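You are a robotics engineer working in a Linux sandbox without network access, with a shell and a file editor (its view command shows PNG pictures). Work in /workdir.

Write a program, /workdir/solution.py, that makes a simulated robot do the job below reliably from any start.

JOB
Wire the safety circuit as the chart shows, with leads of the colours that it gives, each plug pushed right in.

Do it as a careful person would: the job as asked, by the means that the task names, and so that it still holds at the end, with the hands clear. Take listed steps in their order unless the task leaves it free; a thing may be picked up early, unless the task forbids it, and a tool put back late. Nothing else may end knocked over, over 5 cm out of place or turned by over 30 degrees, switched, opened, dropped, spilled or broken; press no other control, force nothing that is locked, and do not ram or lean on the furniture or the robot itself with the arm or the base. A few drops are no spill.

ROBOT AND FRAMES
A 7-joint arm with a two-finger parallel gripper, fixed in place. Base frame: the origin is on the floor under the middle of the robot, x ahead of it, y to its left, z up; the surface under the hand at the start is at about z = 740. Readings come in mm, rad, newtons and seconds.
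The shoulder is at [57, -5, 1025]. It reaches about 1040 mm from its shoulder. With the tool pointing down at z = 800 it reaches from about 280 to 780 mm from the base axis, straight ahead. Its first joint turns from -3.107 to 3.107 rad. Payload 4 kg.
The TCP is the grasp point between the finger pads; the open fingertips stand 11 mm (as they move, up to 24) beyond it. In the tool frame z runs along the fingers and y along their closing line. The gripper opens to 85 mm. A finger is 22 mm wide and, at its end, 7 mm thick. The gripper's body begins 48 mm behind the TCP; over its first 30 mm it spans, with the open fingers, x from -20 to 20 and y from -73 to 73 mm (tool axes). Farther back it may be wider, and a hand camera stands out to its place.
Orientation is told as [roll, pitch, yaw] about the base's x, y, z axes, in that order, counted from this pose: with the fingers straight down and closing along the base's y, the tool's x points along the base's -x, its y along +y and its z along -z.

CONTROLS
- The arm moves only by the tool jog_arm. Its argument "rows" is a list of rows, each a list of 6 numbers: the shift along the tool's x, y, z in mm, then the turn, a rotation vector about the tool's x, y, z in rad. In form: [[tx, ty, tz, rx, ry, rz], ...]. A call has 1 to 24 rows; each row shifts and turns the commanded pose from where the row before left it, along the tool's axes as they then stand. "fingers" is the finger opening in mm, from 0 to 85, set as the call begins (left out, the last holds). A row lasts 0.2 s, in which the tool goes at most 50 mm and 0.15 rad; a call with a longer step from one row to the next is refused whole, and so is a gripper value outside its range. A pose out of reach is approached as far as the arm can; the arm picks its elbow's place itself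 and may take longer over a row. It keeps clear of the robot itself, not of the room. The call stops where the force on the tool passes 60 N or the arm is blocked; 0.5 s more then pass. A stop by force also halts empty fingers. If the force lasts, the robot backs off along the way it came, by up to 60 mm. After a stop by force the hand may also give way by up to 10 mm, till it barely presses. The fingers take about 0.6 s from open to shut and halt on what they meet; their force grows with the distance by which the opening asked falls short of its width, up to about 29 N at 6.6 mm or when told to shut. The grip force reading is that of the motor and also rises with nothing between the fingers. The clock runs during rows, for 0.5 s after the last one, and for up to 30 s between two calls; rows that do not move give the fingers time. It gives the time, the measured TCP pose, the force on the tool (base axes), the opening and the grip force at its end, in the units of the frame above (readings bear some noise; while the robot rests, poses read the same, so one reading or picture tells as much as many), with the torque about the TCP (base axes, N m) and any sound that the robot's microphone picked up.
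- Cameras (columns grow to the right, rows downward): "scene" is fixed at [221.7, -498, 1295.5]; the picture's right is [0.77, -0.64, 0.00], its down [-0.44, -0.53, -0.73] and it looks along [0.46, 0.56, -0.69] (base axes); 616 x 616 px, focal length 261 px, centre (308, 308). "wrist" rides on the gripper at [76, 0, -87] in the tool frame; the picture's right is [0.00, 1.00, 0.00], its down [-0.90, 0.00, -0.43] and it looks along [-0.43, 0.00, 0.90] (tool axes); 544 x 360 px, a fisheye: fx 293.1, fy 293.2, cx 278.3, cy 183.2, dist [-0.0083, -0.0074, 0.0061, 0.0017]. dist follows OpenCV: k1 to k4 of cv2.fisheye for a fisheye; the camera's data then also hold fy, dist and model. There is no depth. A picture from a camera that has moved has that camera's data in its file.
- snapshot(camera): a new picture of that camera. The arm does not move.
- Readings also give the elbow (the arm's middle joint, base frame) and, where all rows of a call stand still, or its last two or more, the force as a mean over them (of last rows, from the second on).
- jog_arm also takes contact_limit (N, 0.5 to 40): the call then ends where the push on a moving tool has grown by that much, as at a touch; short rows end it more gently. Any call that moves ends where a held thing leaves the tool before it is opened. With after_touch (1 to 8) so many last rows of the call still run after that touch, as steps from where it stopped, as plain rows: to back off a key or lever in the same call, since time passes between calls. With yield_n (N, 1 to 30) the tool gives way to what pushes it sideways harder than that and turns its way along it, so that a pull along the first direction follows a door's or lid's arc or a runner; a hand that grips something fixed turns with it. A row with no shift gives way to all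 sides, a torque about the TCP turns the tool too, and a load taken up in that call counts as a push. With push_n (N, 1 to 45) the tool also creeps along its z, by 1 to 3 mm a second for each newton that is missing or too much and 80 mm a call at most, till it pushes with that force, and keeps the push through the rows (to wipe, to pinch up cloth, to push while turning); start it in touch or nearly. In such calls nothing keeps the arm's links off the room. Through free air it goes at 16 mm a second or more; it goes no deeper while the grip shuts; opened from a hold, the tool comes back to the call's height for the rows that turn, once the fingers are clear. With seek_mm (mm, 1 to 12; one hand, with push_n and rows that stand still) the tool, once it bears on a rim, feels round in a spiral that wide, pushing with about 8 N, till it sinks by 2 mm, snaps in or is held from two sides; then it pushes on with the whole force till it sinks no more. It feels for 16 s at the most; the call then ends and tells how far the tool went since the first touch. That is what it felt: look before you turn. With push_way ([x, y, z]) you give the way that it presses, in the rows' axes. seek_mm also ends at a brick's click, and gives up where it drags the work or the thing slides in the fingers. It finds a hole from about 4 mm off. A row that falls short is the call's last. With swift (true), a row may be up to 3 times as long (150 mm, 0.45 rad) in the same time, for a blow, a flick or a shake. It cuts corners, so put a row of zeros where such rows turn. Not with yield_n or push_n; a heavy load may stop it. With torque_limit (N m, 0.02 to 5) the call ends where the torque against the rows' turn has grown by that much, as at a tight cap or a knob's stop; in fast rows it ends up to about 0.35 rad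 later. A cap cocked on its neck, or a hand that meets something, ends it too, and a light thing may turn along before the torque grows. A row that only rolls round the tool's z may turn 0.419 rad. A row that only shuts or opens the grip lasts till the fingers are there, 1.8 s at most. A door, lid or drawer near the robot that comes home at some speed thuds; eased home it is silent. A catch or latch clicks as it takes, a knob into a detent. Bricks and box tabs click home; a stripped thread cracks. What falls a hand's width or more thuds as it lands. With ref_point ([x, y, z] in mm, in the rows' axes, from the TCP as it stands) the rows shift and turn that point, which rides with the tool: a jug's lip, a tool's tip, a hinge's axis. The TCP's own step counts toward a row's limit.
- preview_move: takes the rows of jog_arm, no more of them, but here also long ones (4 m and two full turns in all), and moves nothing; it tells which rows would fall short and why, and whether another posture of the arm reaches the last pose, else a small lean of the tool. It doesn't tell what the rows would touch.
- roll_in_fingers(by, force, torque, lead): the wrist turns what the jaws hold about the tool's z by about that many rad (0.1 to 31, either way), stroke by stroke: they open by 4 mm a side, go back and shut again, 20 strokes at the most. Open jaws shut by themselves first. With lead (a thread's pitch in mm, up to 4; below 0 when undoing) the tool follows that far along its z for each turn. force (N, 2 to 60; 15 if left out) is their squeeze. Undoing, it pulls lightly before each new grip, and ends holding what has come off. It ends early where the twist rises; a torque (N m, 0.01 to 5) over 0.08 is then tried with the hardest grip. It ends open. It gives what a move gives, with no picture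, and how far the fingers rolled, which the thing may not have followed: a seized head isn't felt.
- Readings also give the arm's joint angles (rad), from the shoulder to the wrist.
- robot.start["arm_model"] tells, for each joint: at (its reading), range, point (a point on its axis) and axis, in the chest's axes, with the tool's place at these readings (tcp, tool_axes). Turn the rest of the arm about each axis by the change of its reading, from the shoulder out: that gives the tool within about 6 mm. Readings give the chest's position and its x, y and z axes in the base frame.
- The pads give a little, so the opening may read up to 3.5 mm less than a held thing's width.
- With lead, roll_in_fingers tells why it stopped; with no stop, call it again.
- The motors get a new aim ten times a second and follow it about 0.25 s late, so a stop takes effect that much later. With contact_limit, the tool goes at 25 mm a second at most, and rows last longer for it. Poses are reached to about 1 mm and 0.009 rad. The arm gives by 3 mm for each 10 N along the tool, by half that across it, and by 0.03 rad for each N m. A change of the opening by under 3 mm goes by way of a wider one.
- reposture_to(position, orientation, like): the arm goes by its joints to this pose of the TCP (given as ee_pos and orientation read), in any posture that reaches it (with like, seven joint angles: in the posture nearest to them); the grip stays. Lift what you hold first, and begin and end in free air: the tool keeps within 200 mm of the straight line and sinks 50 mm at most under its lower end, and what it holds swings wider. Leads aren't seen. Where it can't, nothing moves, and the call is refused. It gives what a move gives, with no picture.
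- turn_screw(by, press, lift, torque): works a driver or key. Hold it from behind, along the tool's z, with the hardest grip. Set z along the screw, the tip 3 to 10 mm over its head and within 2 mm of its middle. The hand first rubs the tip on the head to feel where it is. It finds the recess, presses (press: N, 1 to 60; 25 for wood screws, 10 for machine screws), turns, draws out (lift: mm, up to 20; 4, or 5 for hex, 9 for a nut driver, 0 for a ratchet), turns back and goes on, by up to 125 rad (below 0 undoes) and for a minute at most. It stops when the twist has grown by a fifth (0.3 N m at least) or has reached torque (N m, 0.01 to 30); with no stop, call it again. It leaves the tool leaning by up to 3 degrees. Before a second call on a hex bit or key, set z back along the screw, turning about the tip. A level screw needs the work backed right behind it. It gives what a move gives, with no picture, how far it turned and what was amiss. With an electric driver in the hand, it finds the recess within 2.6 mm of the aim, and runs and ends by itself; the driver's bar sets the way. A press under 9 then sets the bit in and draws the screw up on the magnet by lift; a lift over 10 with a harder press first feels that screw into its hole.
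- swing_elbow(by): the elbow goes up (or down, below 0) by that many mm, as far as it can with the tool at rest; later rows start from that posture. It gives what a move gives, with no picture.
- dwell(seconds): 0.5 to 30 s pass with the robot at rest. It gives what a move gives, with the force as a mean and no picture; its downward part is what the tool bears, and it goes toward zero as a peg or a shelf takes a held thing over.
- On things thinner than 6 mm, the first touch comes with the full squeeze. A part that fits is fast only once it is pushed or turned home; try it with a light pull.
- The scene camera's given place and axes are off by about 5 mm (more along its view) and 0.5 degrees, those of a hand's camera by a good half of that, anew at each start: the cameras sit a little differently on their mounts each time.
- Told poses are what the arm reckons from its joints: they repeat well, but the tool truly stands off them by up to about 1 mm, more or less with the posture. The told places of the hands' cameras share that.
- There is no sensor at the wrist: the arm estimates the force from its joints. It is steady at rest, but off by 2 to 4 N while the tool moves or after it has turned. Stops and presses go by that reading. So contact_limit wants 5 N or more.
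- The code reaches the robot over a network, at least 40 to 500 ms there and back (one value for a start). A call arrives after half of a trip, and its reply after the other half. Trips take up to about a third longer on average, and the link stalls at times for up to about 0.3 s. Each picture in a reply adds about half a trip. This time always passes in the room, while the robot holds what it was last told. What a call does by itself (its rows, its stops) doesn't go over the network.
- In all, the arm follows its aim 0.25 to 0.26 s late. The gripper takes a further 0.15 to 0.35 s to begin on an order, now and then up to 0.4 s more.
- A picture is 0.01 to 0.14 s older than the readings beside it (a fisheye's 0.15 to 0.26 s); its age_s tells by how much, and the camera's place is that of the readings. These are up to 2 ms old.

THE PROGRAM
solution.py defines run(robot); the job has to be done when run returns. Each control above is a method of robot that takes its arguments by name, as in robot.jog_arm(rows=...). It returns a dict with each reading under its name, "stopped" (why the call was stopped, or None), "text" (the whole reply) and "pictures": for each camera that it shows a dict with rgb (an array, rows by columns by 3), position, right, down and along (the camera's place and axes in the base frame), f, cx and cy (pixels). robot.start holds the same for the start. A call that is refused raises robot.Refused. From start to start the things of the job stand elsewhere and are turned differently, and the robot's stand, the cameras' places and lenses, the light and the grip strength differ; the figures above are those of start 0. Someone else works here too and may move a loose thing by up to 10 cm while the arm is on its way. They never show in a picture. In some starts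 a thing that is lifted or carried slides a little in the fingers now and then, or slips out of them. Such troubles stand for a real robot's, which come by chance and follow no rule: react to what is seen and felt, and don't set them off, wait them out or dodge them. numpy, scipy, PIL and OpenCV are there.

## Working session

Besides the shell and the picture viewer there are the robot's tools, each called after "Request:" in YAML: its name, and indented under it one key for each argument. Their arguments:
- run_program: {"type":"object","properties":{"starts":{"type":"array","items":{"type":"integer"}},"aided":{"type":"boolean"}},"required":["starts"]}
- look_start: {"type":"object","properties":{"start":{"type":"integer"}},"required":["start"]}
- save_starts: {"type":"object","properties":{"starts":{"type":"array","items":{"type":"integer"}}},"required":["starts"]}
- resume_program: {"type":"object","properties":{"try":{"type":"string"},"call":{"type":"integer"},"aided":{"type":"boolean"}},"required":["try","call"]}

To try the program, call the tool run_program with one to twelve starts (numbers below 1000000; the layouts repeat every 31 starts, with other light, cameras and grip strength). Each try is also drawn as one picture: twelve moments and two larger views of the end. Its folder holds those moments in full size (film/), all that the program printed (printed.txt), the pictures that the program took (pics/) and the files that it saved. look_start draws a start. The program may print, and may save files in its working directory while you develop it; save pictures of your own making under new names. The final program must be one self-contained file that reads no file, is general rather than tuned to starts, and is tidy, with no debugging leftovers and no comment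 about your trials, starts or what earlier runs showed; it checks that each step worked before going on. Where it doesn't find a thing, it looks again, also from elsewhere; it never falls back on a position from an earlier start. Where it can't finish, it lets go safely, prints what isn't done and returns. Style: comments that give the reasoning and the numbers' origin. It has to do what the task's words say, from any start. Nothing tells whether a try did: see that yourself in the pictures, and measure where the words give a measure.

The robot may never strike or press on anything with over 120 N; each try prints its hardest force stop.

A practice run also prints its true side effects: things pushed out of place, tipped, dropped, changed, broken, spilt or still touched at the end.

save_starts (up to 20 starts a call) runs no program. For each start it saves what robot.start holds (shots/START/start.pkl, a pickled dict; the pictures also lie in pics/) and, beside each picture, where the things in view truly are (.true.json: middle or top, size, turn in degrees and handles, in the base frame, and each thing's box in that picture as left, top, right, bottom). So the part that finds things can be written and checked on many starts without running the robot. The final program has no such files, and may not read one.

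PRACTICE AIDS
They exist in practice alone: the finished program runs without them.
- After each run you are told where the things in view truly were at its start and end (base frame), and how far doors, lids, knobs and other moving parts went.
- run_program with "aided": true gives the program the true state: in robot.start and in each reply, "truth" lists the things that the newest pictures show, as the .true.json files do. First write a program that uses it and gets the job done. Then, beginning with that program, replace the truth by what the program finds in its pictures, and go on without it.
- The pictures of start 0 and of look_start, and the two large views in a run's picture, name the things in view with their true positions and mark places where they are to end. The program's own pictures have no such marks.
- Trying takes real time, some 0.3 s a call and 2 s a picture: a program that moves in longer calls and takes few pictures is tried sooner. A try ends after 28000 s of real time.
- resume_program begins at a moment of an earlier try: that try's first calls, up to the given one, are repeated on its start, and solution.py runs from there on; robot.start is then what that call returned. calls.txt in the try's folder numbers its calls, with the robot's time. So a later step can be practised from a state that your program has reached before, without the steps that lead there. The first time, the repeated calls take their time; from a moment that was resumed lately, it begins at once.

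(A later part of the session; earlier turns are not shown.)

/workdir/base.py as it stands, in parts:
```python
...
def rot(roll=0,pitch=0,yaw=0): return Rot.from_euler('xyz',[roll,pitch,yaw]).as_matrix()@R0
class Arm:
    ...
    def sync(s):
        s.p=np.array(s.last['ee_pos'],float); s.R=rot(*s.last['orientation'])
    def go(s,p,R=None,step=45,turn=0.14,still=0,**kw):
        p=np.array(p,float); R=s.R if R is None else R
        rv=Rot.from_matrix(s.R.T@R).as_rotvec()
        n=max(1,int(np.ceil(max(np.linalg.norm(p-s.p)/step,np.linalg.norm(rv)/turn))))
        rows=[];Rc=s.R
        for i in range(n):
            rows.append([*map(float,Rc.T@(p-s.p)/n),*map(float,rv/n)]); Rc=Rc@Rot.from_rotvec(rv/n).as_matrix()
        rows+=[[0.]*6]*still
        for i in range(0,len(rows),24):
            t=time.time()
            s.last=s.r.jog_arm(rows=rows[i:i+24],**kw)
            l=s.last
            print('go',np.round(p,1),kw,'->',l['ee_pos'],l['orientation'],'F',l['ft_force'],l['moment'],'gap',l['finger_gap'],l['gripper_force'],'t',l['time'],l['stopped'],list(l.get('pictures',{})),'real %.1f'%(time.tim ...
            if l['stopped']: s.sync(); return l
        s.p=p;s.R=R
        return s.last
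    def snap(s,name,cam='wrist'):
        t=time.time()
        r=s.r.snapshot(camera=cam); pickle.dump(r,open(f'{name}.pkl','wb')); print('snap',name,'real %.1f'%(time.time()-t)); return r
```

Request:
run_program:
  starts: [0]
  aided: true

```text
start 0: the program ran to its end; ended at 20 s after 20 calls; force stops 0; side effects: sc yellow1 lead b is still touched; picture: runs/003_start0/film.png
truly, at the start (base frame, mm): red lead middle [413.0, 405.0, 743.0]; red plug middle [517.0, 358.0, 746.0], turned -124.0 degrees; red plug middle [494.0, 325.0, 746.0], turned -124.0 degrees; red lead middle [400.0, 234.0, 743.0]; red plug middle [509.0, 270.0, 746.0], turned -82.0 degrees; red plug middle [514.0, 230.0, 746.0], turned -82.0 degrees; yellow lead middle [438.0, 176.0, 743.0]; yellow plug middle [552.0, 188.0, 746.0], turned -94.0 degrees; yellow plug middle [549.0, 148.0, 746.0], turned -94.0 degrees; yellow lead middle [433.0, 34.0, 743.0]; yellow plug middle [539.0, 76.0, 746.0], turned -79.0 degrees; yellow plug middle [547.0, 37.0, 746.0], turned -79.0 degrees; blue lead middle [469.0, -90.0, 743.0]; blue plug middle [582.0, -68.0, 746.0], turned -89.0 degrees; blue plug middle [583.0, -108.0, 746.0], turned -89.0 degrees; blue lead middle [468.0, -166.0, 743.0]
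truly, at the end (base frame, mm): red lead middle [413.0, 405.0, 743.0]; red plug middle [517.0, 358.0, 746.0], turned -124.0 degrees; red plug middle [494.0, 325.0, 746.0], turned -124.0 degrees; red lead middle [400.0, 234.0, 743.0]; red plug middle [509.0, 270.0, 746.0], turned -82.0 degrees; red plug middle [514.0, 230.0, 746.0], turned -82.0 degrees; yellow lead middle [438.0, 176.0, 743.0]; yellow plug middle [552.0, 188.0, 746.0], turned -94.0 degrees; yellow plug middle [549.0, 148.0, 746.0], turned -94.0 degrees; yellow lead middle [483.0, 25.0, 751.0]; yellow plug middle [560.0, 98.0, 746.0], turned -66.0 degrees; yellow plug middle [606.0, 37.0, 771.0], turned -90.0 degrees; blue lead middle [469.0, -90.0, 743.0]; blue plug middle [582.0, -68.0, 746.0], turned -89.0 degrees; blue plug middle [583.0, -108.0, 746.0], turned -89.0 degrees; blue lead middle [468.0, -166.0, 743.0]
 real 2.0
[{"name": "red lead", "centre": [413.0, 405.0, 743.0], "corners": [[350.0, 429.0, 742.0], [469.0, 342.0, 746.0], [492.0, 375.0, 746.0], [368.0, 455.0, 742.0]], "top_z": 747.0}, {"name": "red plug", "centre": [517.0, 358.0, 746.0], "size": [13.0, 13.0, 59.0], "yaw": -124.0, "tilt": 90, "foot_top_z": [740.0, 753.0]}, {"name": "red plug", "centre": [494.0, 325.0, 746.0], "size": [13.0, 13.0, 59.0], "yaw": -124.0, "tilt": 90, "foot_top_z": [740.0, 753.0]}, {"name": "red lead", "centre": [400.0, 234.0, 743.0], "corners": [[333.0, 241.0, 742.0], [338.0, 210.0, 742.0], [484.0, 226.0, 746.0], [479.0, 265.0, 746.0]], "top_z": 747.0}, {"name": "red plug", "centre": [509.0, 270.0, 746.0], "size": [13.0, 13.0, 59.0], "yaw": -82.0, "tilt": 90, "foot_top_z": [740.0, 753.0]}, {"name": "red plug", "centre": [514.0, 230.0, 746.0], "size": [13.0, 13.0, 59.0], "yaw": -82.0, "tilt": 90, "foot_top_z":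 [740.0, 753.0]}, {"name": "yellow lead", "centre": [438.0, 176.0, 743.0], "corners": [[371.0, 164.0, 742.0], [519.0, 150.0, 746.0], [522.0, 190.0, 746.0], [375.0, 197.0, 742.0]], "top_z": 747.0}, {"name": "yellow plug", "centre": [552.0, 188.0, 746.0], "size": [13.0, 13.0, 59.0], "yaw": -94.0, "tilt": 90, "foot_top_z": [740.0, 753.0]}, {"name": "yellow plug", "centre": [549.0, 148.0, 746.0], "size": [13.0, 13.0, 59.0], "yaw": -94.0, "tilt": 90, "foot_top_z": [740.0, 753.0]}, {"name": "yellow lead", "centre": [482.0, 23.0, 751.0], "corners": [[422.0, -2.0, 742.0], [434.0, -27.0, 745.0], [576.0, 38.0, 770.0], [527.0, 82.0, 746.0]], "top_z": 771.0}, {"name": "yellow plug", "centre": [556.0, 93.0, 746.0], "size": [13.0, 13.0, 59.0], "yaw": -70.0, "tilt": 90, "foot_top_z": [739.0, 754.0]}, {"name": "yellow plug", "centre": [606.0, 38.0, 771.0], "size": [13.0, 13.0, 59.0], "yaw": -90.0, "tilt": 90, "foot_top_z": [764.0, 777.0]}, {"name": "blue lead", "centre": [469.0, -90.0, 743.0], "corners": [[399.0, -76.0, 742.0], [398.0, -106.0, 742.0], [552.0, -108.0, 746.0], [552.0, -68.0, 746.0]], "top_z": 747.0}, {"name": "blue plug", "centre": [582.0, -68.0, 746.0], "size": [13.0, 13.0, 59.0], "yaw": -89.0, "tilt": 90, "foot_top_z": [740.0, 753.0]}, {"name": "blue plug", "centre": [583.0, -108.0, 746.0], "size": [13.0, 13.0, 59.0], "yaw": -89.0, "tilt": 90, "foot_top_z": [740.0, 753.0]}, {"name": "blue lead", "centre": [468.0, -166.0, 743.0], "corners": [[395.0, -172.0, 742.0], [547.0, -197.0, 746.0], [552.0, -158.0, 746.0], [401.0, -143.0, 742.0]], "top_z": 747.0}]
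snap s8 real 1.3
```

```bash
cd /workdir/runs/003_start0; grep -E '^(go|snap)' printed.txt | cut -c1-260; grep -n -i -E 'stop|touch|sound' printed.txt | cut -c1-200; ls pics; python -c "
from PIL import Image
import pickle
W=Image.new('RGB',(544*3,360*3))
for i in range(8):
    r=pickle.load(open(f'a{i+1}.pkl','rb'))
    W.paste(Image.fromarray(r['pictures']['wrist']['rgb']),(544*(i%3),360*(i//3)))
print(r.keys(), r['text'])
W.save('/workdir/v/a.png')
"
```

```text
go [600.   0. 900.] {'fingers': 85} -> [600.4, -0.0, 900.3] [0.002, 0.002, 0.002] F [-1.8, 0.2, 0.4] [-0.02, -0.24, -0.07] gap 85.0 0.1 t 1.6 None [] real 1.2
snap a1 real 2.0
go [620.   0. 800.] {'fingers': 30} -> [620.4, -0.2, 800.1] [-0.002, 0.003, 0.002] F [-0.4, 0.4, 0.0] [-0.09, 0.03, 0.11] gap 30.0 0.1 t 3.6 None [] real 1.4
snap a2 real 1.5
go [640.   0. 900.] {'fingers': 85} -> [640.3, -0.8, 900.1] [-0.001, -0.603, 0.004] F [0.0, 0.3, -0.7] [0.05, 0.07, 0.0] gap 85.0 0.1 t 5.6 None [] real 1.1
snap a3 real 2.2
go [620. 180. 820.] {'fingers': 85} -> [620.3, 178.3, 820.1] [0.0, -0.002, 0.0] F [1.9, 1.9, 0.1] [-0.44, 0.31, 0.13] gap 85.0 0.0 t 8.3 None [] real 1.9
snap a4 real 1.5
go [540.  37. 820.] {'fingers': 30} -> [540.8, 37.1, 820.3] [-0.003, 0.002, 0.192] F [-0.6, 0.3, -1.9] [-0.11, 0.05, 0.08] gap 30.4 0.0 t 10.8 None [] real 1.4
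snap a5 real 1.6
go [540.   35.6 770. ] {'fingers': 30} -> [540.5, 34.6, 770.9] [-0.002, 0.0, 0.192] F [0.3, 0.2, -0.4] [-0.04, 0.09, 0.01] gap 30.4 0.1 t 12.9 None [] real 1.6
snap a6 real 1.4
snap s6 real 0.9
go [540.   35.6 745. ] {'contact_limit': 6} -> [541.3, 34.5, 763.8] [-0.002, 0.002, 0.192] F [-1.0, 0.4, 1.4] [-0.08, -0.18, 0.09] gap 30.4 0.1 t 15.4 stopped in row 7: the force on the tool changed by as much as was asked; the commanded pose now lies on the r
go [541.3  34.5 765.8] {} -> [540.7, 35.2, 765.7] [-0.003, 0.0, 0.192] F [-0.2, 0.7, -0.7] [-0.05, -0.01, -0.12] gap 30.4 0.0 t 16.2 None [] real 0.6
go [541.3  34.5 765.8] {'fingers': 0} -> [540.8, 35.2, 765.7] [-0.003, 0.0, 0.192] F [-0.5, 0.8, -1.0] [-0.06, -0.02, -0.08] gap 12.9 28.4 t 17.9 None [] real 2.3
snap a7 real 1.5
go [600.  37. 790.] {} -> [599.3, 38.4, 789.1] [0.002, -0.002, 0.002] F [-0.7, -0.2, -1.6] [-0.12, -0.06, 0.04] gap 12.9 29.1 t 19.2 None [] real 2.1
snap a8 real 2.0
snap s8 real 1.3
14:dict_keys(['stopped', 'text', 'time', 'ee_pos', 'orientation', 'ft_force', 'moment', 'finger_gap', 'gripper_force', 'joint angles', 'elbow', "joints allow a turn about the tool's z of", 'chest posi
33:go [540.   35.6 745. ] {'contact_limit': 6} -> [541.3, 34.5, 763.8] [-0.002, 0.002, 0.192] F [-1.0, 0.4, 1.4] [-0.08, -0.18, 0.09] gap 30.4 0.1 t 15.4 stopped in row 7: the force on the tool change
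46:stopped in row 7: the force on the tool changed by as much as was asked; the commanded pose now lies on the row's line, as far along as the tool got
000_scene.json
000_scene.png
000_wrist.json
000_wrist.png
002_wrist.json
002_wrist.png
004_wrist.json
004_wrist.png
007_wrist.json
007_wrist.png
009_wrist.json
009_wrist.png
012_wrist.json
012_wrist.png
014_wrist.json
014_wrist.png
015_scene.json
015_scene.png
019_wrist.json
019_wrist.png
022_wrist.json
022_wrist.png
023_scene.json
023_scene.png
dict_keys(['stopped', 'text', 'taken', 'truth', 'pictures']) taken
```

View /workdir/v/a.png

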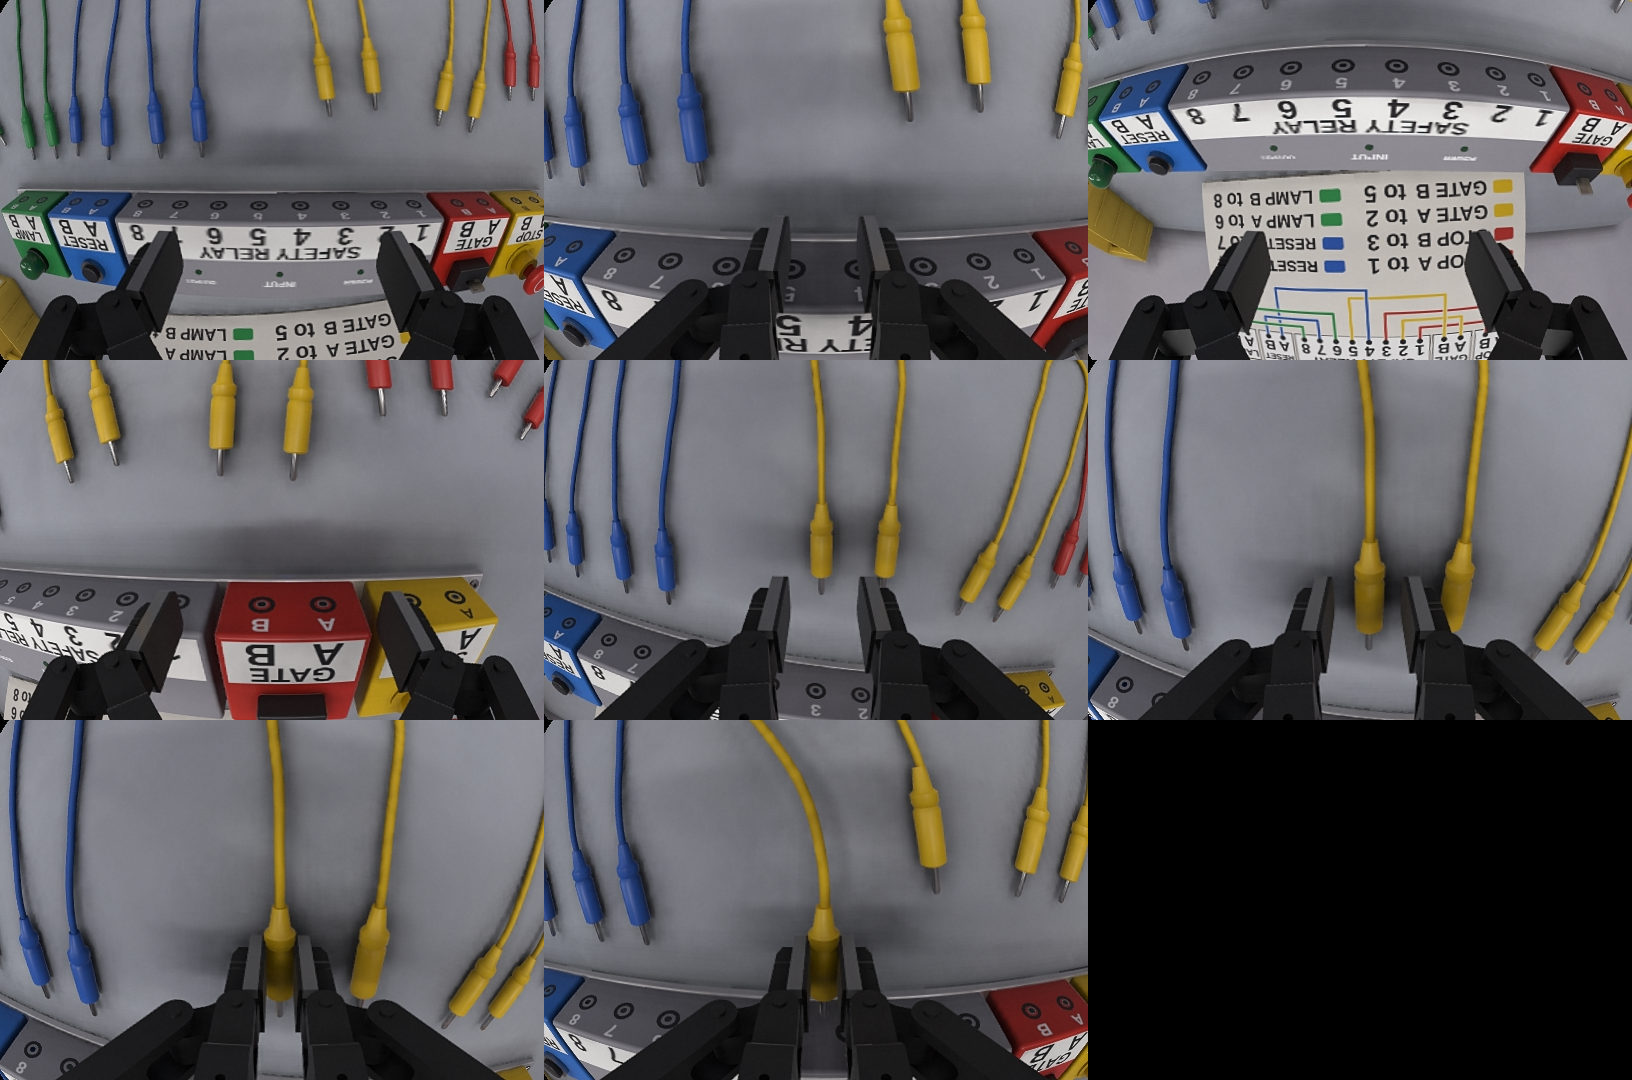

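```bash
cd /workdir; cat > cam.py <<'EOF'
import numpy as np, cv2, pickle, json
from PIL import Image
class Cam:
    def __init__(s,d):
        s.rgb=np.asarray(d['rgb']); s.o=np.array(d['position'],float)
        A=np.array([d['right'],d['down'],d['along']],float)
        u,_,vt=np.linalg.svd(A); s.A=u@vt
        s.f=np.array([d['f'],d.get('fy',d['f'])]); s.c=np.array([d['cx'],d['cy']]); s.k=d.get('dist')
    def proj(s,P):
        q=(np.asarray(P,float)-s.o)@s.A.T
        if s.k is None: return q[...,:2]/q[...,2:]*s.f+s.c
        r=np.maximum(np.hypot(q[...,0],q[...,1]),1e-9); t=np.arctan2(r,q[...,2]); t2=t*t;k=s.k
        td=t*(1+t2*(k[0]+t2*(k[1]+t2*(k[2]+t2*k[3]))))
        return q[...,:2]*(td/r)[...,None]*s.f+s.c
    def ray(s,uv):
        m=(np.asarray(uv,float)-s.c)/s.f
        if s.k is None:
            q=np.concatenate([m,np.ones(m.shape[:-1]+(1,))],-1); q/=np.linalg.norm(q,axis=-1,keepdims=True); return q@s.A
        td=np.maximum(np.linalg.norm(m,axis=-1),1e-9);t=td.copy();k=s.k
        for _ in range(6):
            t2=t*t;t=td/(1+t2*(k[0]+t2*(k[1]+t2*(k[2]+t2*k[3]))))
        q=np.concatenate([m*(np.sin(t)/td)[...,None],np.cos(t)[...,None]],-1)
        return q@s.A
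    def warp(s,o,ex,ey,w,h,img=None,interp=cv2.INTER_CUBIC):
        j,i=np.meshgrid(np.arange(w),np.arange(h))
        uv=s.proj(np.asarray(o,float)+j[...,None]*np.asarray(ex,float)+i[...,None]*np.asarray(ey,float)).astype(np.float32)
        return cv2.remap(s.rgb if img is None else img,uv[...,0],uv[...,1],interp)
def load(p,c='wrist'): return Cam(pickle.load(open(p,'rb'))['pictures'][c])
def loadpng(p):
    d=json.load(open(p[:-4]+'.json')); d['rgb']=np.array(Image.open(p).convert('RGB')); return d
def tri(obs):
    A=np.zeros((3,3));b=np.zeros(3)
    for c,uv in obs:
        d=c.ray(uv);M=np.eye(3)-np.outer(d,d);A+=M;b+=M@c.o
    P=np.linalg.solve(A,b); return P,[np.round(c.proj(P)-uv,2) for c,uv in obs]
EOF
python -c "
from cam import *
R='runs/003_start0/'
W=Image.new('RGB',(1600,1200))
def z(n,box,k,pos):
    im=Image.fromarray(load(R+n+'.pkl').rgb).crop(box); W.paste(im.resize((im.width*k,im.height*k),Image.BICUBIC),pos)
z('a7',(230,170,330,330),5,(0,0))
z('a8',(230,170,330,330),5,(500,0))
z('a8',(340,30,440,190),5,(1000,0))
z('a3',(130,40,390,110),6,(0,800))
W.save('v/a.png')
Image.fromarray(load(R+'s8.pkl','scene').rgb).crop((200,130,420,350)).resize((1100,1100),Image.BICUBIC).save('v/b.png')
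"
```

```text
(no output)
```

View /workdir/v/a.png

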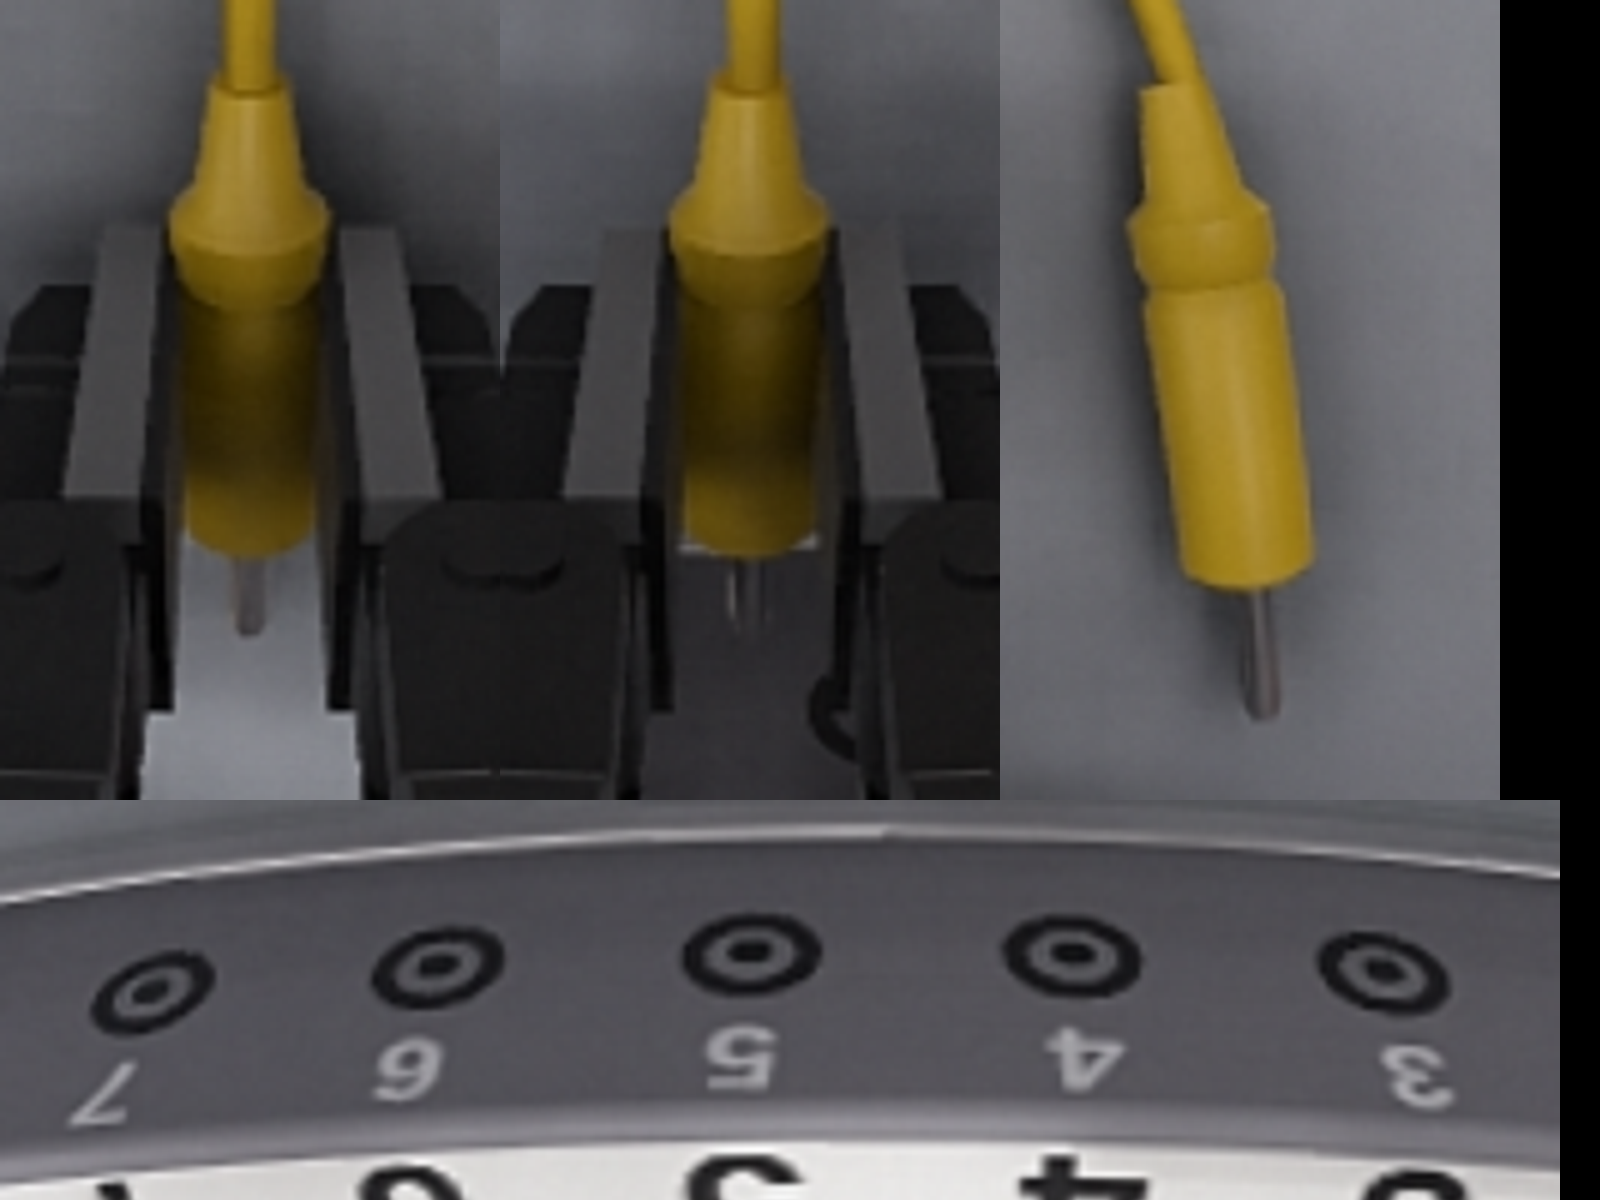

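View /workdir/v/b.png

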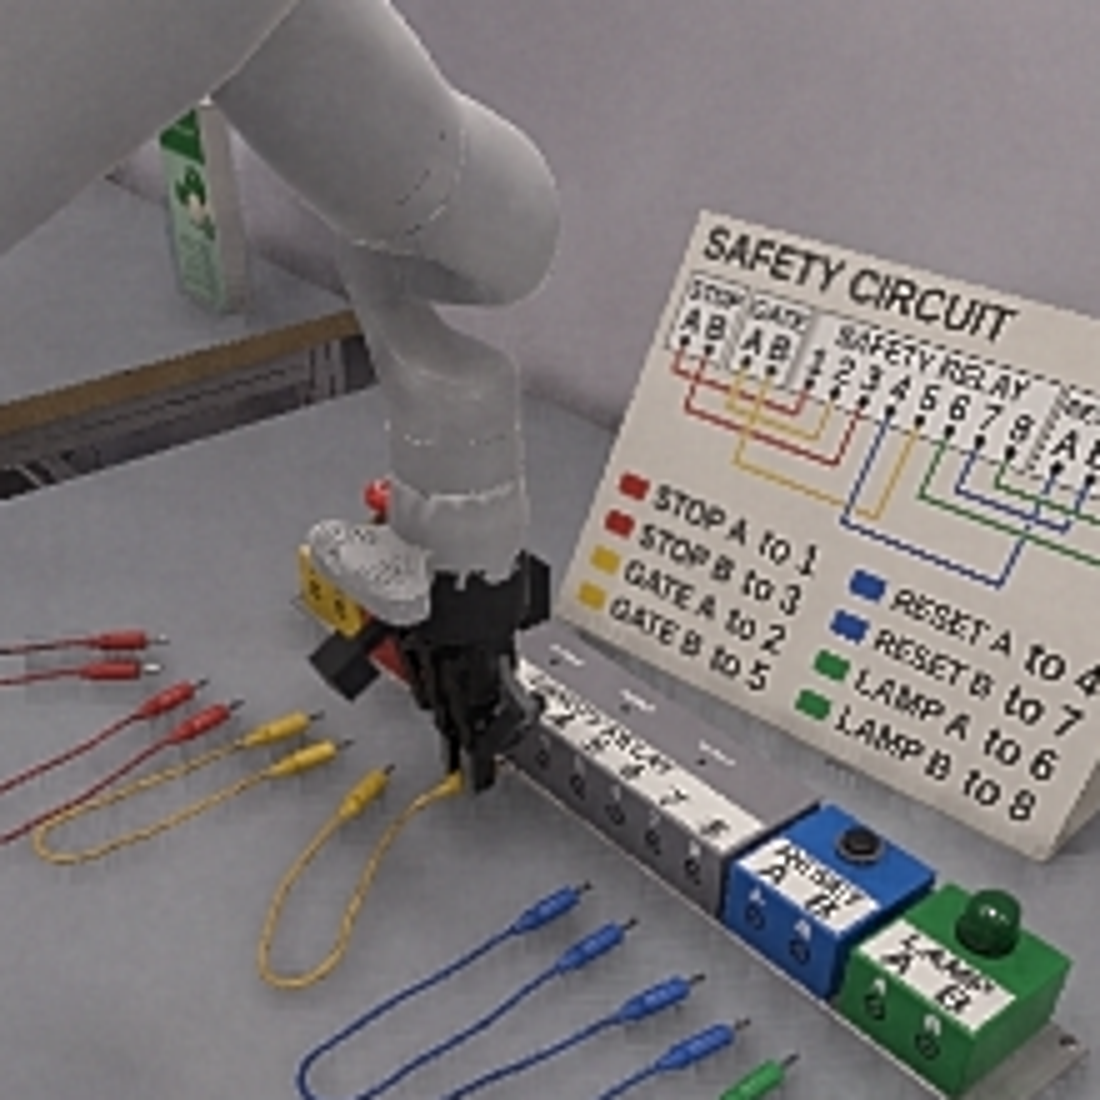

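```bash
cd /workdir; python -c "
from cam import *
R='runs/003_start0/'
c1,c2,c3,c4=[load(R+f'a{i}.pkl') for i in (1,2,3,4)]
p3={7:(152,992),6:(437,966),5:(751,952),4:(1073,954),3:(1385,971)}
p1={7:(179,204),6:(218,204),5:(259,204.5),4:(301,204.5),3:(342,204.5)}
for k in p3:
    uv=(np.array(p3[k])-[0,800]+0.5)/6-0.5+[130,40]
    print(k,tri([(c3,uv),(c1,p1[k])]))
"
python -c "
from cam import *
R='runs/003_start0/'
c=load(R+'a8.pkl')
c2=load(R+'a2.pkl')
out=[]
for cc,(x,y,a) in ((c,(556,93,20)),(c2,(547,37,11)),(load(R+'a6.pkl'),(547,37,11))):
    d=np.array([np.cos(np.radians(a)),np.sin(np.radians(a)),0]);n=np.array([d[1],-d[0],0])
    im=cc.warp(np.array([x,y,746.5])-40*d-12*n,d/20,n/20,1600,480).copy()
    for i in range(0,81): cv2.line(im,(i*20,0),(i*20,30 if i%10==0 else 18 if i%5==0 else 8),(255,255,255),1)
    out.append(im)
Image.fromarray(np.vstack(out)).save('v/a.png')
"
```

```text
7 (array([650.89151254, -89.00277124, 765.55298393]), [array([-0.32, -0.15]), array([0.24, 0.17])])
6 (array([648.142561  , -51.38719444, 769.19191898]), [array([-0.33, -0.1 ]), array([0.25, 0.11])])
5 (array([648.72956348, -15.65126863, 768.33745098]), [array([-0.42, -0.03]), array([0.32, 0.04])])
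4 (array([648.12463482,  20.25661436, 769.19376551]), [array([-0.27,  0.04]), array([ 0.21, -0.04])])
3 (array([648.74830318,  56.40569663, 768.38786896]), [array([-0.33,  0.11]), array([ 0.25, -0.12])])
```

View /workdir/v/a.png

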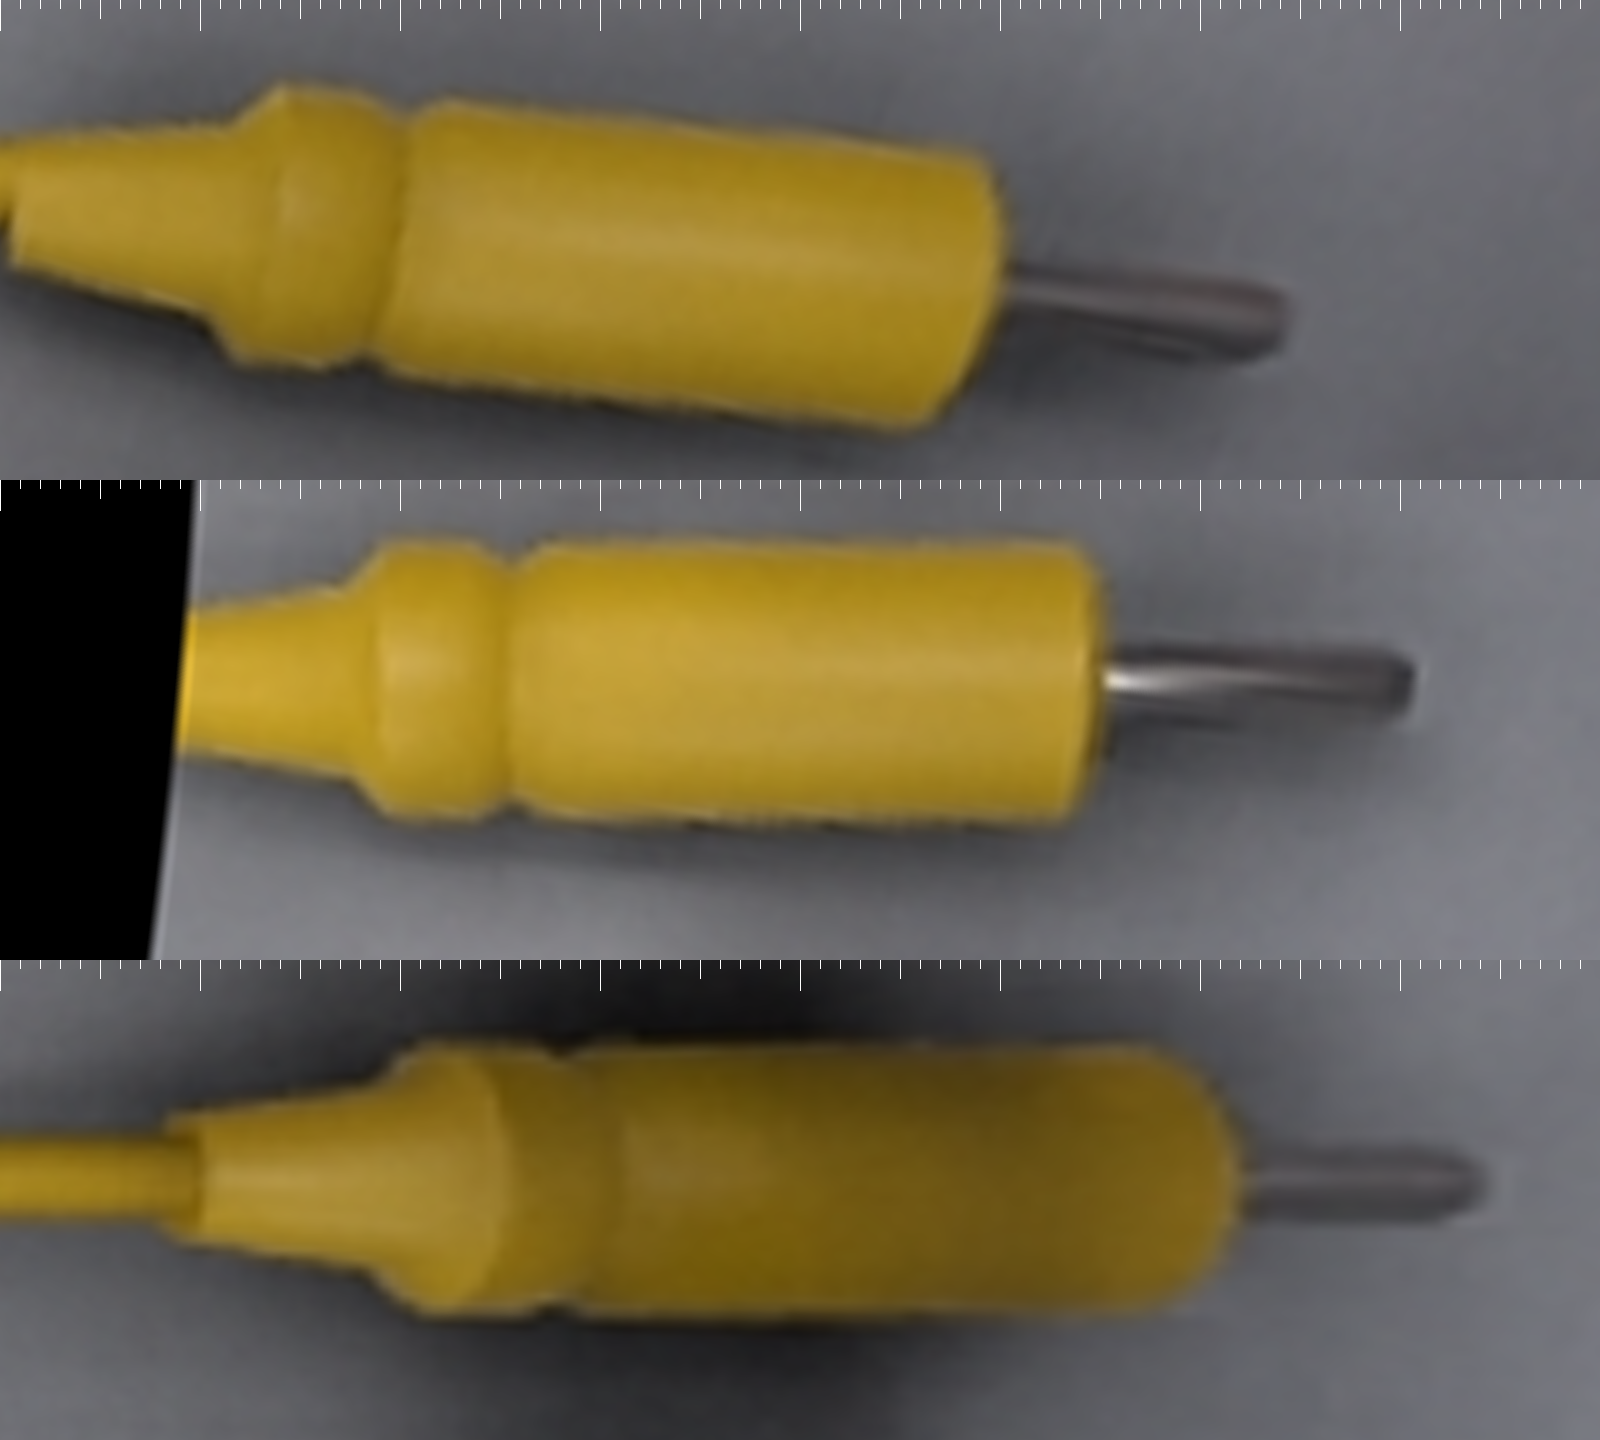

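```bash
cd /workdir; python -c "
from cam import *
out=[]
for i in range(16):
    c=load(f'shots/{i}/start.pkl','scene')
    k=2.8
    im=c.warp([1000,680,745],[0,-k,0],[-k,0,0],480,290).copy()
    for x in range(300,1000,100): cv2.line(im,(0,int((1000-x)/k)),(8 if x!=600 else 25,int((1000-x)/k)),(255,0,255),1)
    for y in range(-600,700,100): cv2.line(im,(int((680-y)/k),289),(int((680-y)/k),280 if y else 260),(255,0,255),1)
    cv2.putText(im,str(i),(10,20),0,0.7,(255,255,255),2)
    out.append(im)
Image.fromarray(np.vstack([np.hstack(out[i:i+4]) for i in range(0,16,4)])).save('v/a.png')
for i in range(16):
    t=json.load(open(f'shots/{i}/pics/000_scene.true.json'))['things']; w=json.load(open(f'shots/{i}/pics/000_wrist.true.json'))['things']
    print(i,len(t),len(w),' '.join('%s(%d,%d,%d|%d)'%(x['name'][0],*x['centre'],x['yaw']+90) for x in t if 'plug' in x['name']))
"
```

```text
0 16 16 r(517,358,746|-34) r(494,325,746|-34) r(509,270,746|8) r(514,230,746|8) y(552,188,746|-4) y(549,148,746|-4) y(539,76,746|11) y(547,37,746|11) b(582,-68,746|1) b(583,-108,746|1)
1 16 16 r(462,407,746|26) r(479,371,746|26) r(566,335,746|-26) r(549,299,746|-26) y(555,224,746|13) y(564,185,746|13) y(564,141,746|2) y(565,101,746|2) b(563,47,746|7) b(564,28,746|8)
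2 16 16 r(466,489,746|-21) r(452,452,746|-20) r(524,384,746|-14) r(515,345,746|-14) y(536,271,746|11) y(544,231,746|11) y(519,117,746|8) y(525,77,746|8) b(525,37,746|9) b(531,-2,746|9)
3 16 16 r(704,360,746|-21) r(689,323,746|-21) r(503,212,746|8) r(500,179,746|5) y(519,121,746|-19) y(504,85,746|-14) y(529,17,746|-1) y(528,-23,746|-1) b(511,-67,746|13) b(520,-106,746|13)
4 16 16 r(585,467,746|1) r(585,427,746|1) r(428,328,746|23) r(443,291,746|23) y(531,241,746|-1) y(531,201,746|-1) y(492,88,746|10) y(499,48,746|10) b(507,-8,746|4) b(510,-48,746|4)
5 16 16 r(570,468,746|13) r(569,434,746|11) r(604,373,746|-3) r(599,334,746|-7) y(627,271,746|16) y(638,232,746|16) y(575,132,746|-9) y(569,92,746|-9) b(576,52,746|10) b(583,13,746|10)
6 16 16 r(551,475,746|-10) r(544,435,746|-10) r(584,359,746|-13) r(575,320,746|-13) y(569,275,746|10) y(568,233,746|7) y(580,159,746|-23) y(566,128,746|-24) b(559,37,746|-11) b(552,-2,746|-11)
7 16 16 r(580,444,746|-23) r(564,407,746|-23) r(552,351,746|-17) r(540,313,746|-17) y(510,232,746|2) y(511,192,746|2) y(590,71,746|1) y(591,31,746|1) b(541,-2,746|0) b(541,-42,746|0)
8 16 16 r(514,466,746|-26) r(496,430,746|-26) r(544,378,746|3) r(545,338,746|3) y(530,300,746|6) y(534,260,746|6) y(486,143,746|12) y(494,104,746|12) b(496,38,746|-8) b(491,-2,746|-8)
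9 16 16 r(532,460,746|19) r(546,423,746|19) r(555,361,746|16) r(566,322,746|16) y(536,269,746|11) y(526,239,747|20) y(579,186,746|-8) y(580,149,746|-7) b(531,75,746|29) b(539,49,746|30)
10 16 16 r(650,505,746|-22) r(635,468,746|-22) r(619,364,746|4) r(622,324,746|4) y(583,283,746|-8) y(578,244,746|-8) y(595,140,746|6) y(599,100,746|6) b(642,45,746|-1) b(642,5,746|-1)
11 16 16 r(655,318,746|-38) r(631,286,746|-38) r(637,219,746|-7) r(632,179,746|-7) y(589,139,746|0) y(589,99,746|0) y(575,-19,746|17) y(588,-57,747|16) b(637,-113,746|-18) b(615,-151,746|-14)
12 16 16 r(536,549,746|-11) r(529,509,746|-11) r(572,404,746|1) r(572,364,746|1) y(540,326,746|5) y(544,286,746|5) y(542,213,746|4) y(545,173,746|4) b(540,125,746|4) b(543,85,746|4)
13 16 16 r(668,367,746|-26) r(651,331,746|-26) r(580,273,746|21) r(595,236,746|21) y(644,173,746|20) y(658,136,746|20) y(626,51,746|3) y(628,11,746|3) b(695,-41,746|-2) b(693,-81,746|-2)
14 16 16 r(553,428,746|-2) r(552,388,746|-2) r(514,330,746|-20) r(500,292,746|-20) y(544,242,746|-10) y(537,203,746|-10) y(532,72,746|8) y(531,39,746|9) b(541,-8,746|-7) b(539,-48,746|-6)
15 16 16 r(459,359,746|-31) r(438,325,746|-31) r(517,305,746|1) r(518,265,746|1) y(474,184,746|17) y(486,146,746|17) y(548,25,746|6) y(546,-15,746|5) b(479,-80,746|-17) b(478,-103,746|-14)
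```

View /workdir/v/a.png

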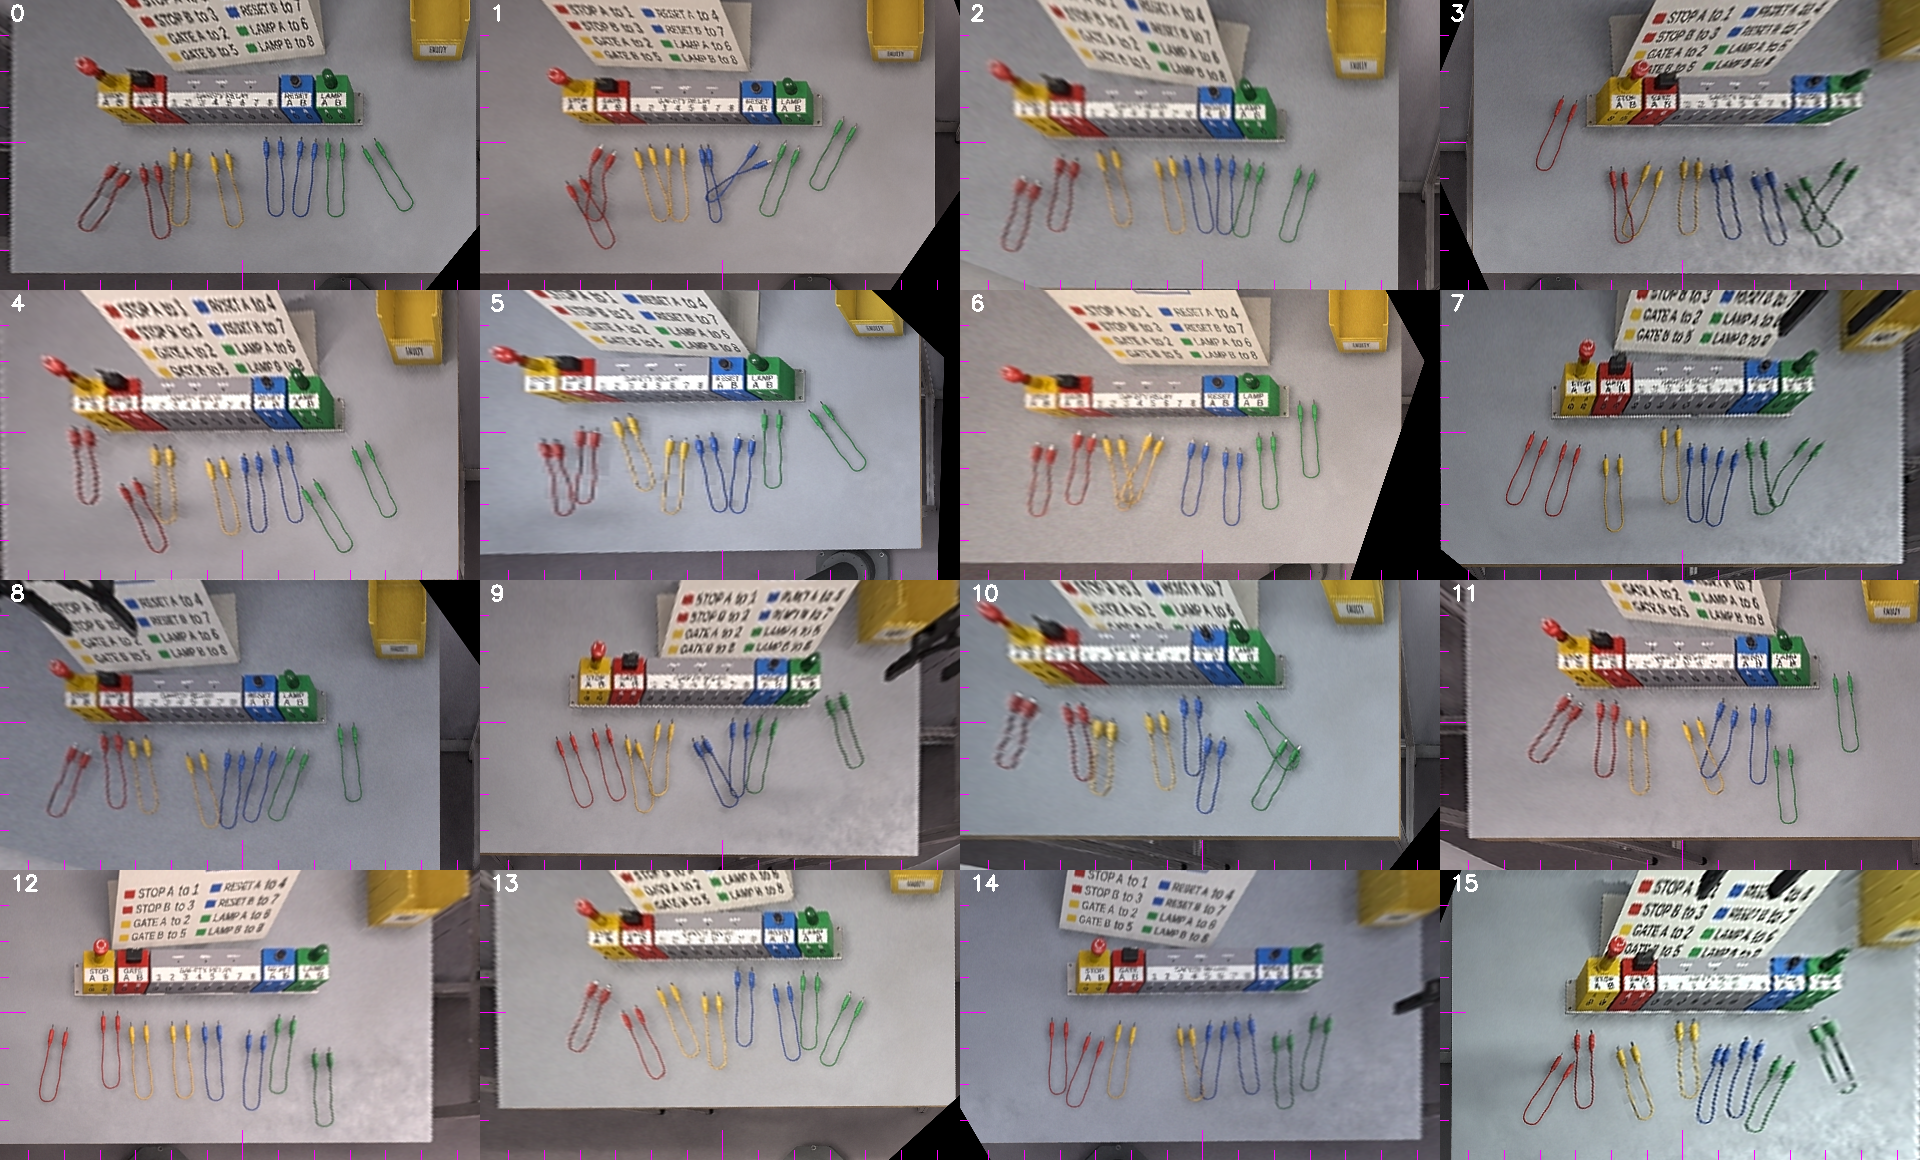

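```bash
cd /workdir; python - <<'EOF'
s=open('base.py').read()
s=s.replace("R0=np","_f=open('log.txt','w')\ndef print(*a):\n    _f.write(' '.join(map(str,a))+'\\n'); _f.flush()\nR0=np",1)
s=s.replace("r=s.r.snapshot(camera=cam); pickle","r=dict(s.r.snapshot(camera=cam)); r['last']=s.last; pickle")
s=s.replace("list(l.get('pictures',{})),","l['joint angles'],l['elbow'],")
open('base.py','w').write(s)
EOF
cat base.py > solution.py; cat >> solution.py <<'EOF'
def run(robot):
    a=Arm(robot)
    k=0
    for p,R,f in [([560,60,1050],rot(),85),([680,240,900],rot(0,-.25,0),85),([660,260,810],rot(0,-.25,0),85),([660,130,810],rot(0,-.25,0),85),([680,60,900],rot(0,-.25,0),85),([660,0,810],rot(0,-.25,0),85),([660,0,860],rot(0,-.6,0),85),([680,30,950],rot(0,-.8,0),85)]:
        a.go(p,R,fingers=f,still=3); a.snap(f'b{k}'); k+=1
    a.go([600,0,900],rot(0,-.25,0))
    for ang in (0.5,0.8,1.2):
        print(ang,robot.preview_move(rows=[[0,0,0,0,0,-ang]])['text'])
    r=robot.preview_move(rows=[[0,-100,0,0,0,0]]*5); print(r)
    r=robot.preview_move(rows=[[-50,0,13,0,0,0]]*7); print(r['text'])
    t=time.time()
    r=robot.reposture_to(position=[600,-100,900],orientation=[0,-.25,0],like=[-0.2,0.5,0,1.4,0,1.2,-2.9]); print(r['text'],time.time()-t)
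    a.last=r;a.sync()
    for p,R,f in [([660,0,810],rot(0,-.25,0),85),([660,-130,810],rot(0,-.25,0),85),([660,-260,810],rot(0,-.25,0),85),([680,-240,900],rot(0,-.25,0),85),([680,-60,900],rot(0,-.25,0),85),([500,-25,850],rot(),85),([500,-25,850],rot(),50),([500,-25,850],rot(),24),([500,-25,850],rot(),13)]:
        a.go(p,R,fingers=f,still=3); a.snap(f'b{k}'); k+=1
    a.go([560,-15,772],still=2)
    for z in np.arange(768,761,-1.):
        a.go([560,-15,z],still=2)
    a.go([560,-15,775],rot(0,-.25,0),still=2)
    for z in np.arange(770,763,-1.):
        a.go([560,-15,z],still=2)
    print(a.last['text'])
    a.go([560,-15,800])
EOF
```

```text
(no output)
```

Request:
run_program:
  starts: [0]
  aided: true

```text
start 0: the program ran to its end; ended at 78 s after 58 calls; force stops 0; side effects: none; picture: runs/004_start0/film.png
truly, at the start (base frame, mm): red lead middle [413.0, 405.0, 743.0]; red plug middle [517.0, 358.0, 746.0], turned -124.0 degrees; red plug middle [494.0, 325.0, 746.0], turned -124.0 degrees; red lead middle [400.0, 234.0, 743.0]; red plug middle [509.0, 270.0, 746.0], turned -82.0 degrees; red plug middle [514.0, 230.0, 746.0], turned -82.0 degrees; yellow lead middle [438.0, 176.0, 743.0]; yellow plug middle [552.0, 188.0, 746.0], turned -94.0 degrees; yellow plug middle [549.0, 148.0, 746.0], turned -94.0 degrees; yellow lead middle [433.0, 34.0, 743.0]; yellow plug middle [539.0, 76.0, 746.0], turned -79.0 degrees; yellow plug middle [547.0, 37.0, 746.0], turned -79.0 degrees; blue lead middle [469.0, -90.0, 743.0]; blue plug middle [582.0, -68.0, 746.0], turned -89.0 degrees; blue plug middle [583.0, -108.0, 746.0], turned -89.0 degrees; blue lead middle [468.0, -166.0, 743.0]
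truly, at the end (base frame, mm): red lead middle [413.0, 405.0, 743.0]; red plug middle [517.0, 358.0, 746.0], turned -124.0 degrees; red plug middle [494.0, 325.0, 746.0], turned -124.0 degrees; red lead middle [400.0, 234.0, 743.0]; red plug middle [509.0, 270.0, 746.0], turned -82.0 degrees; red plug middle [514.0, 230.0, 746.0], turned -82.0 degrees; yellow lead middle [438.0, 176.0, 743.0]; yellow plug middle [552.0, 188.0, 746.0], turned -94.0 degrees; yellow plug middle [549.0, 148.0, 746.0], turned -94.0 degrees; yellow lead middle [433.0, 34.0, 743.0]; yellow plug middle [539.0, 76.0, 746.0], turned -79.0 degrees; yellow plug middle [547.0, 37.0, 746.0], turned -79.0 degrees; blue lead middle [469.0, -90.0, 743.0]; blue plug middle [582.0, -68.0, 746.0], turned -89.0 degrees; blue plug middle [583.0, -108.0, 746.0], turned -89.0 degrees; blue lead middle [468.0, -166.0, 743.0]
```

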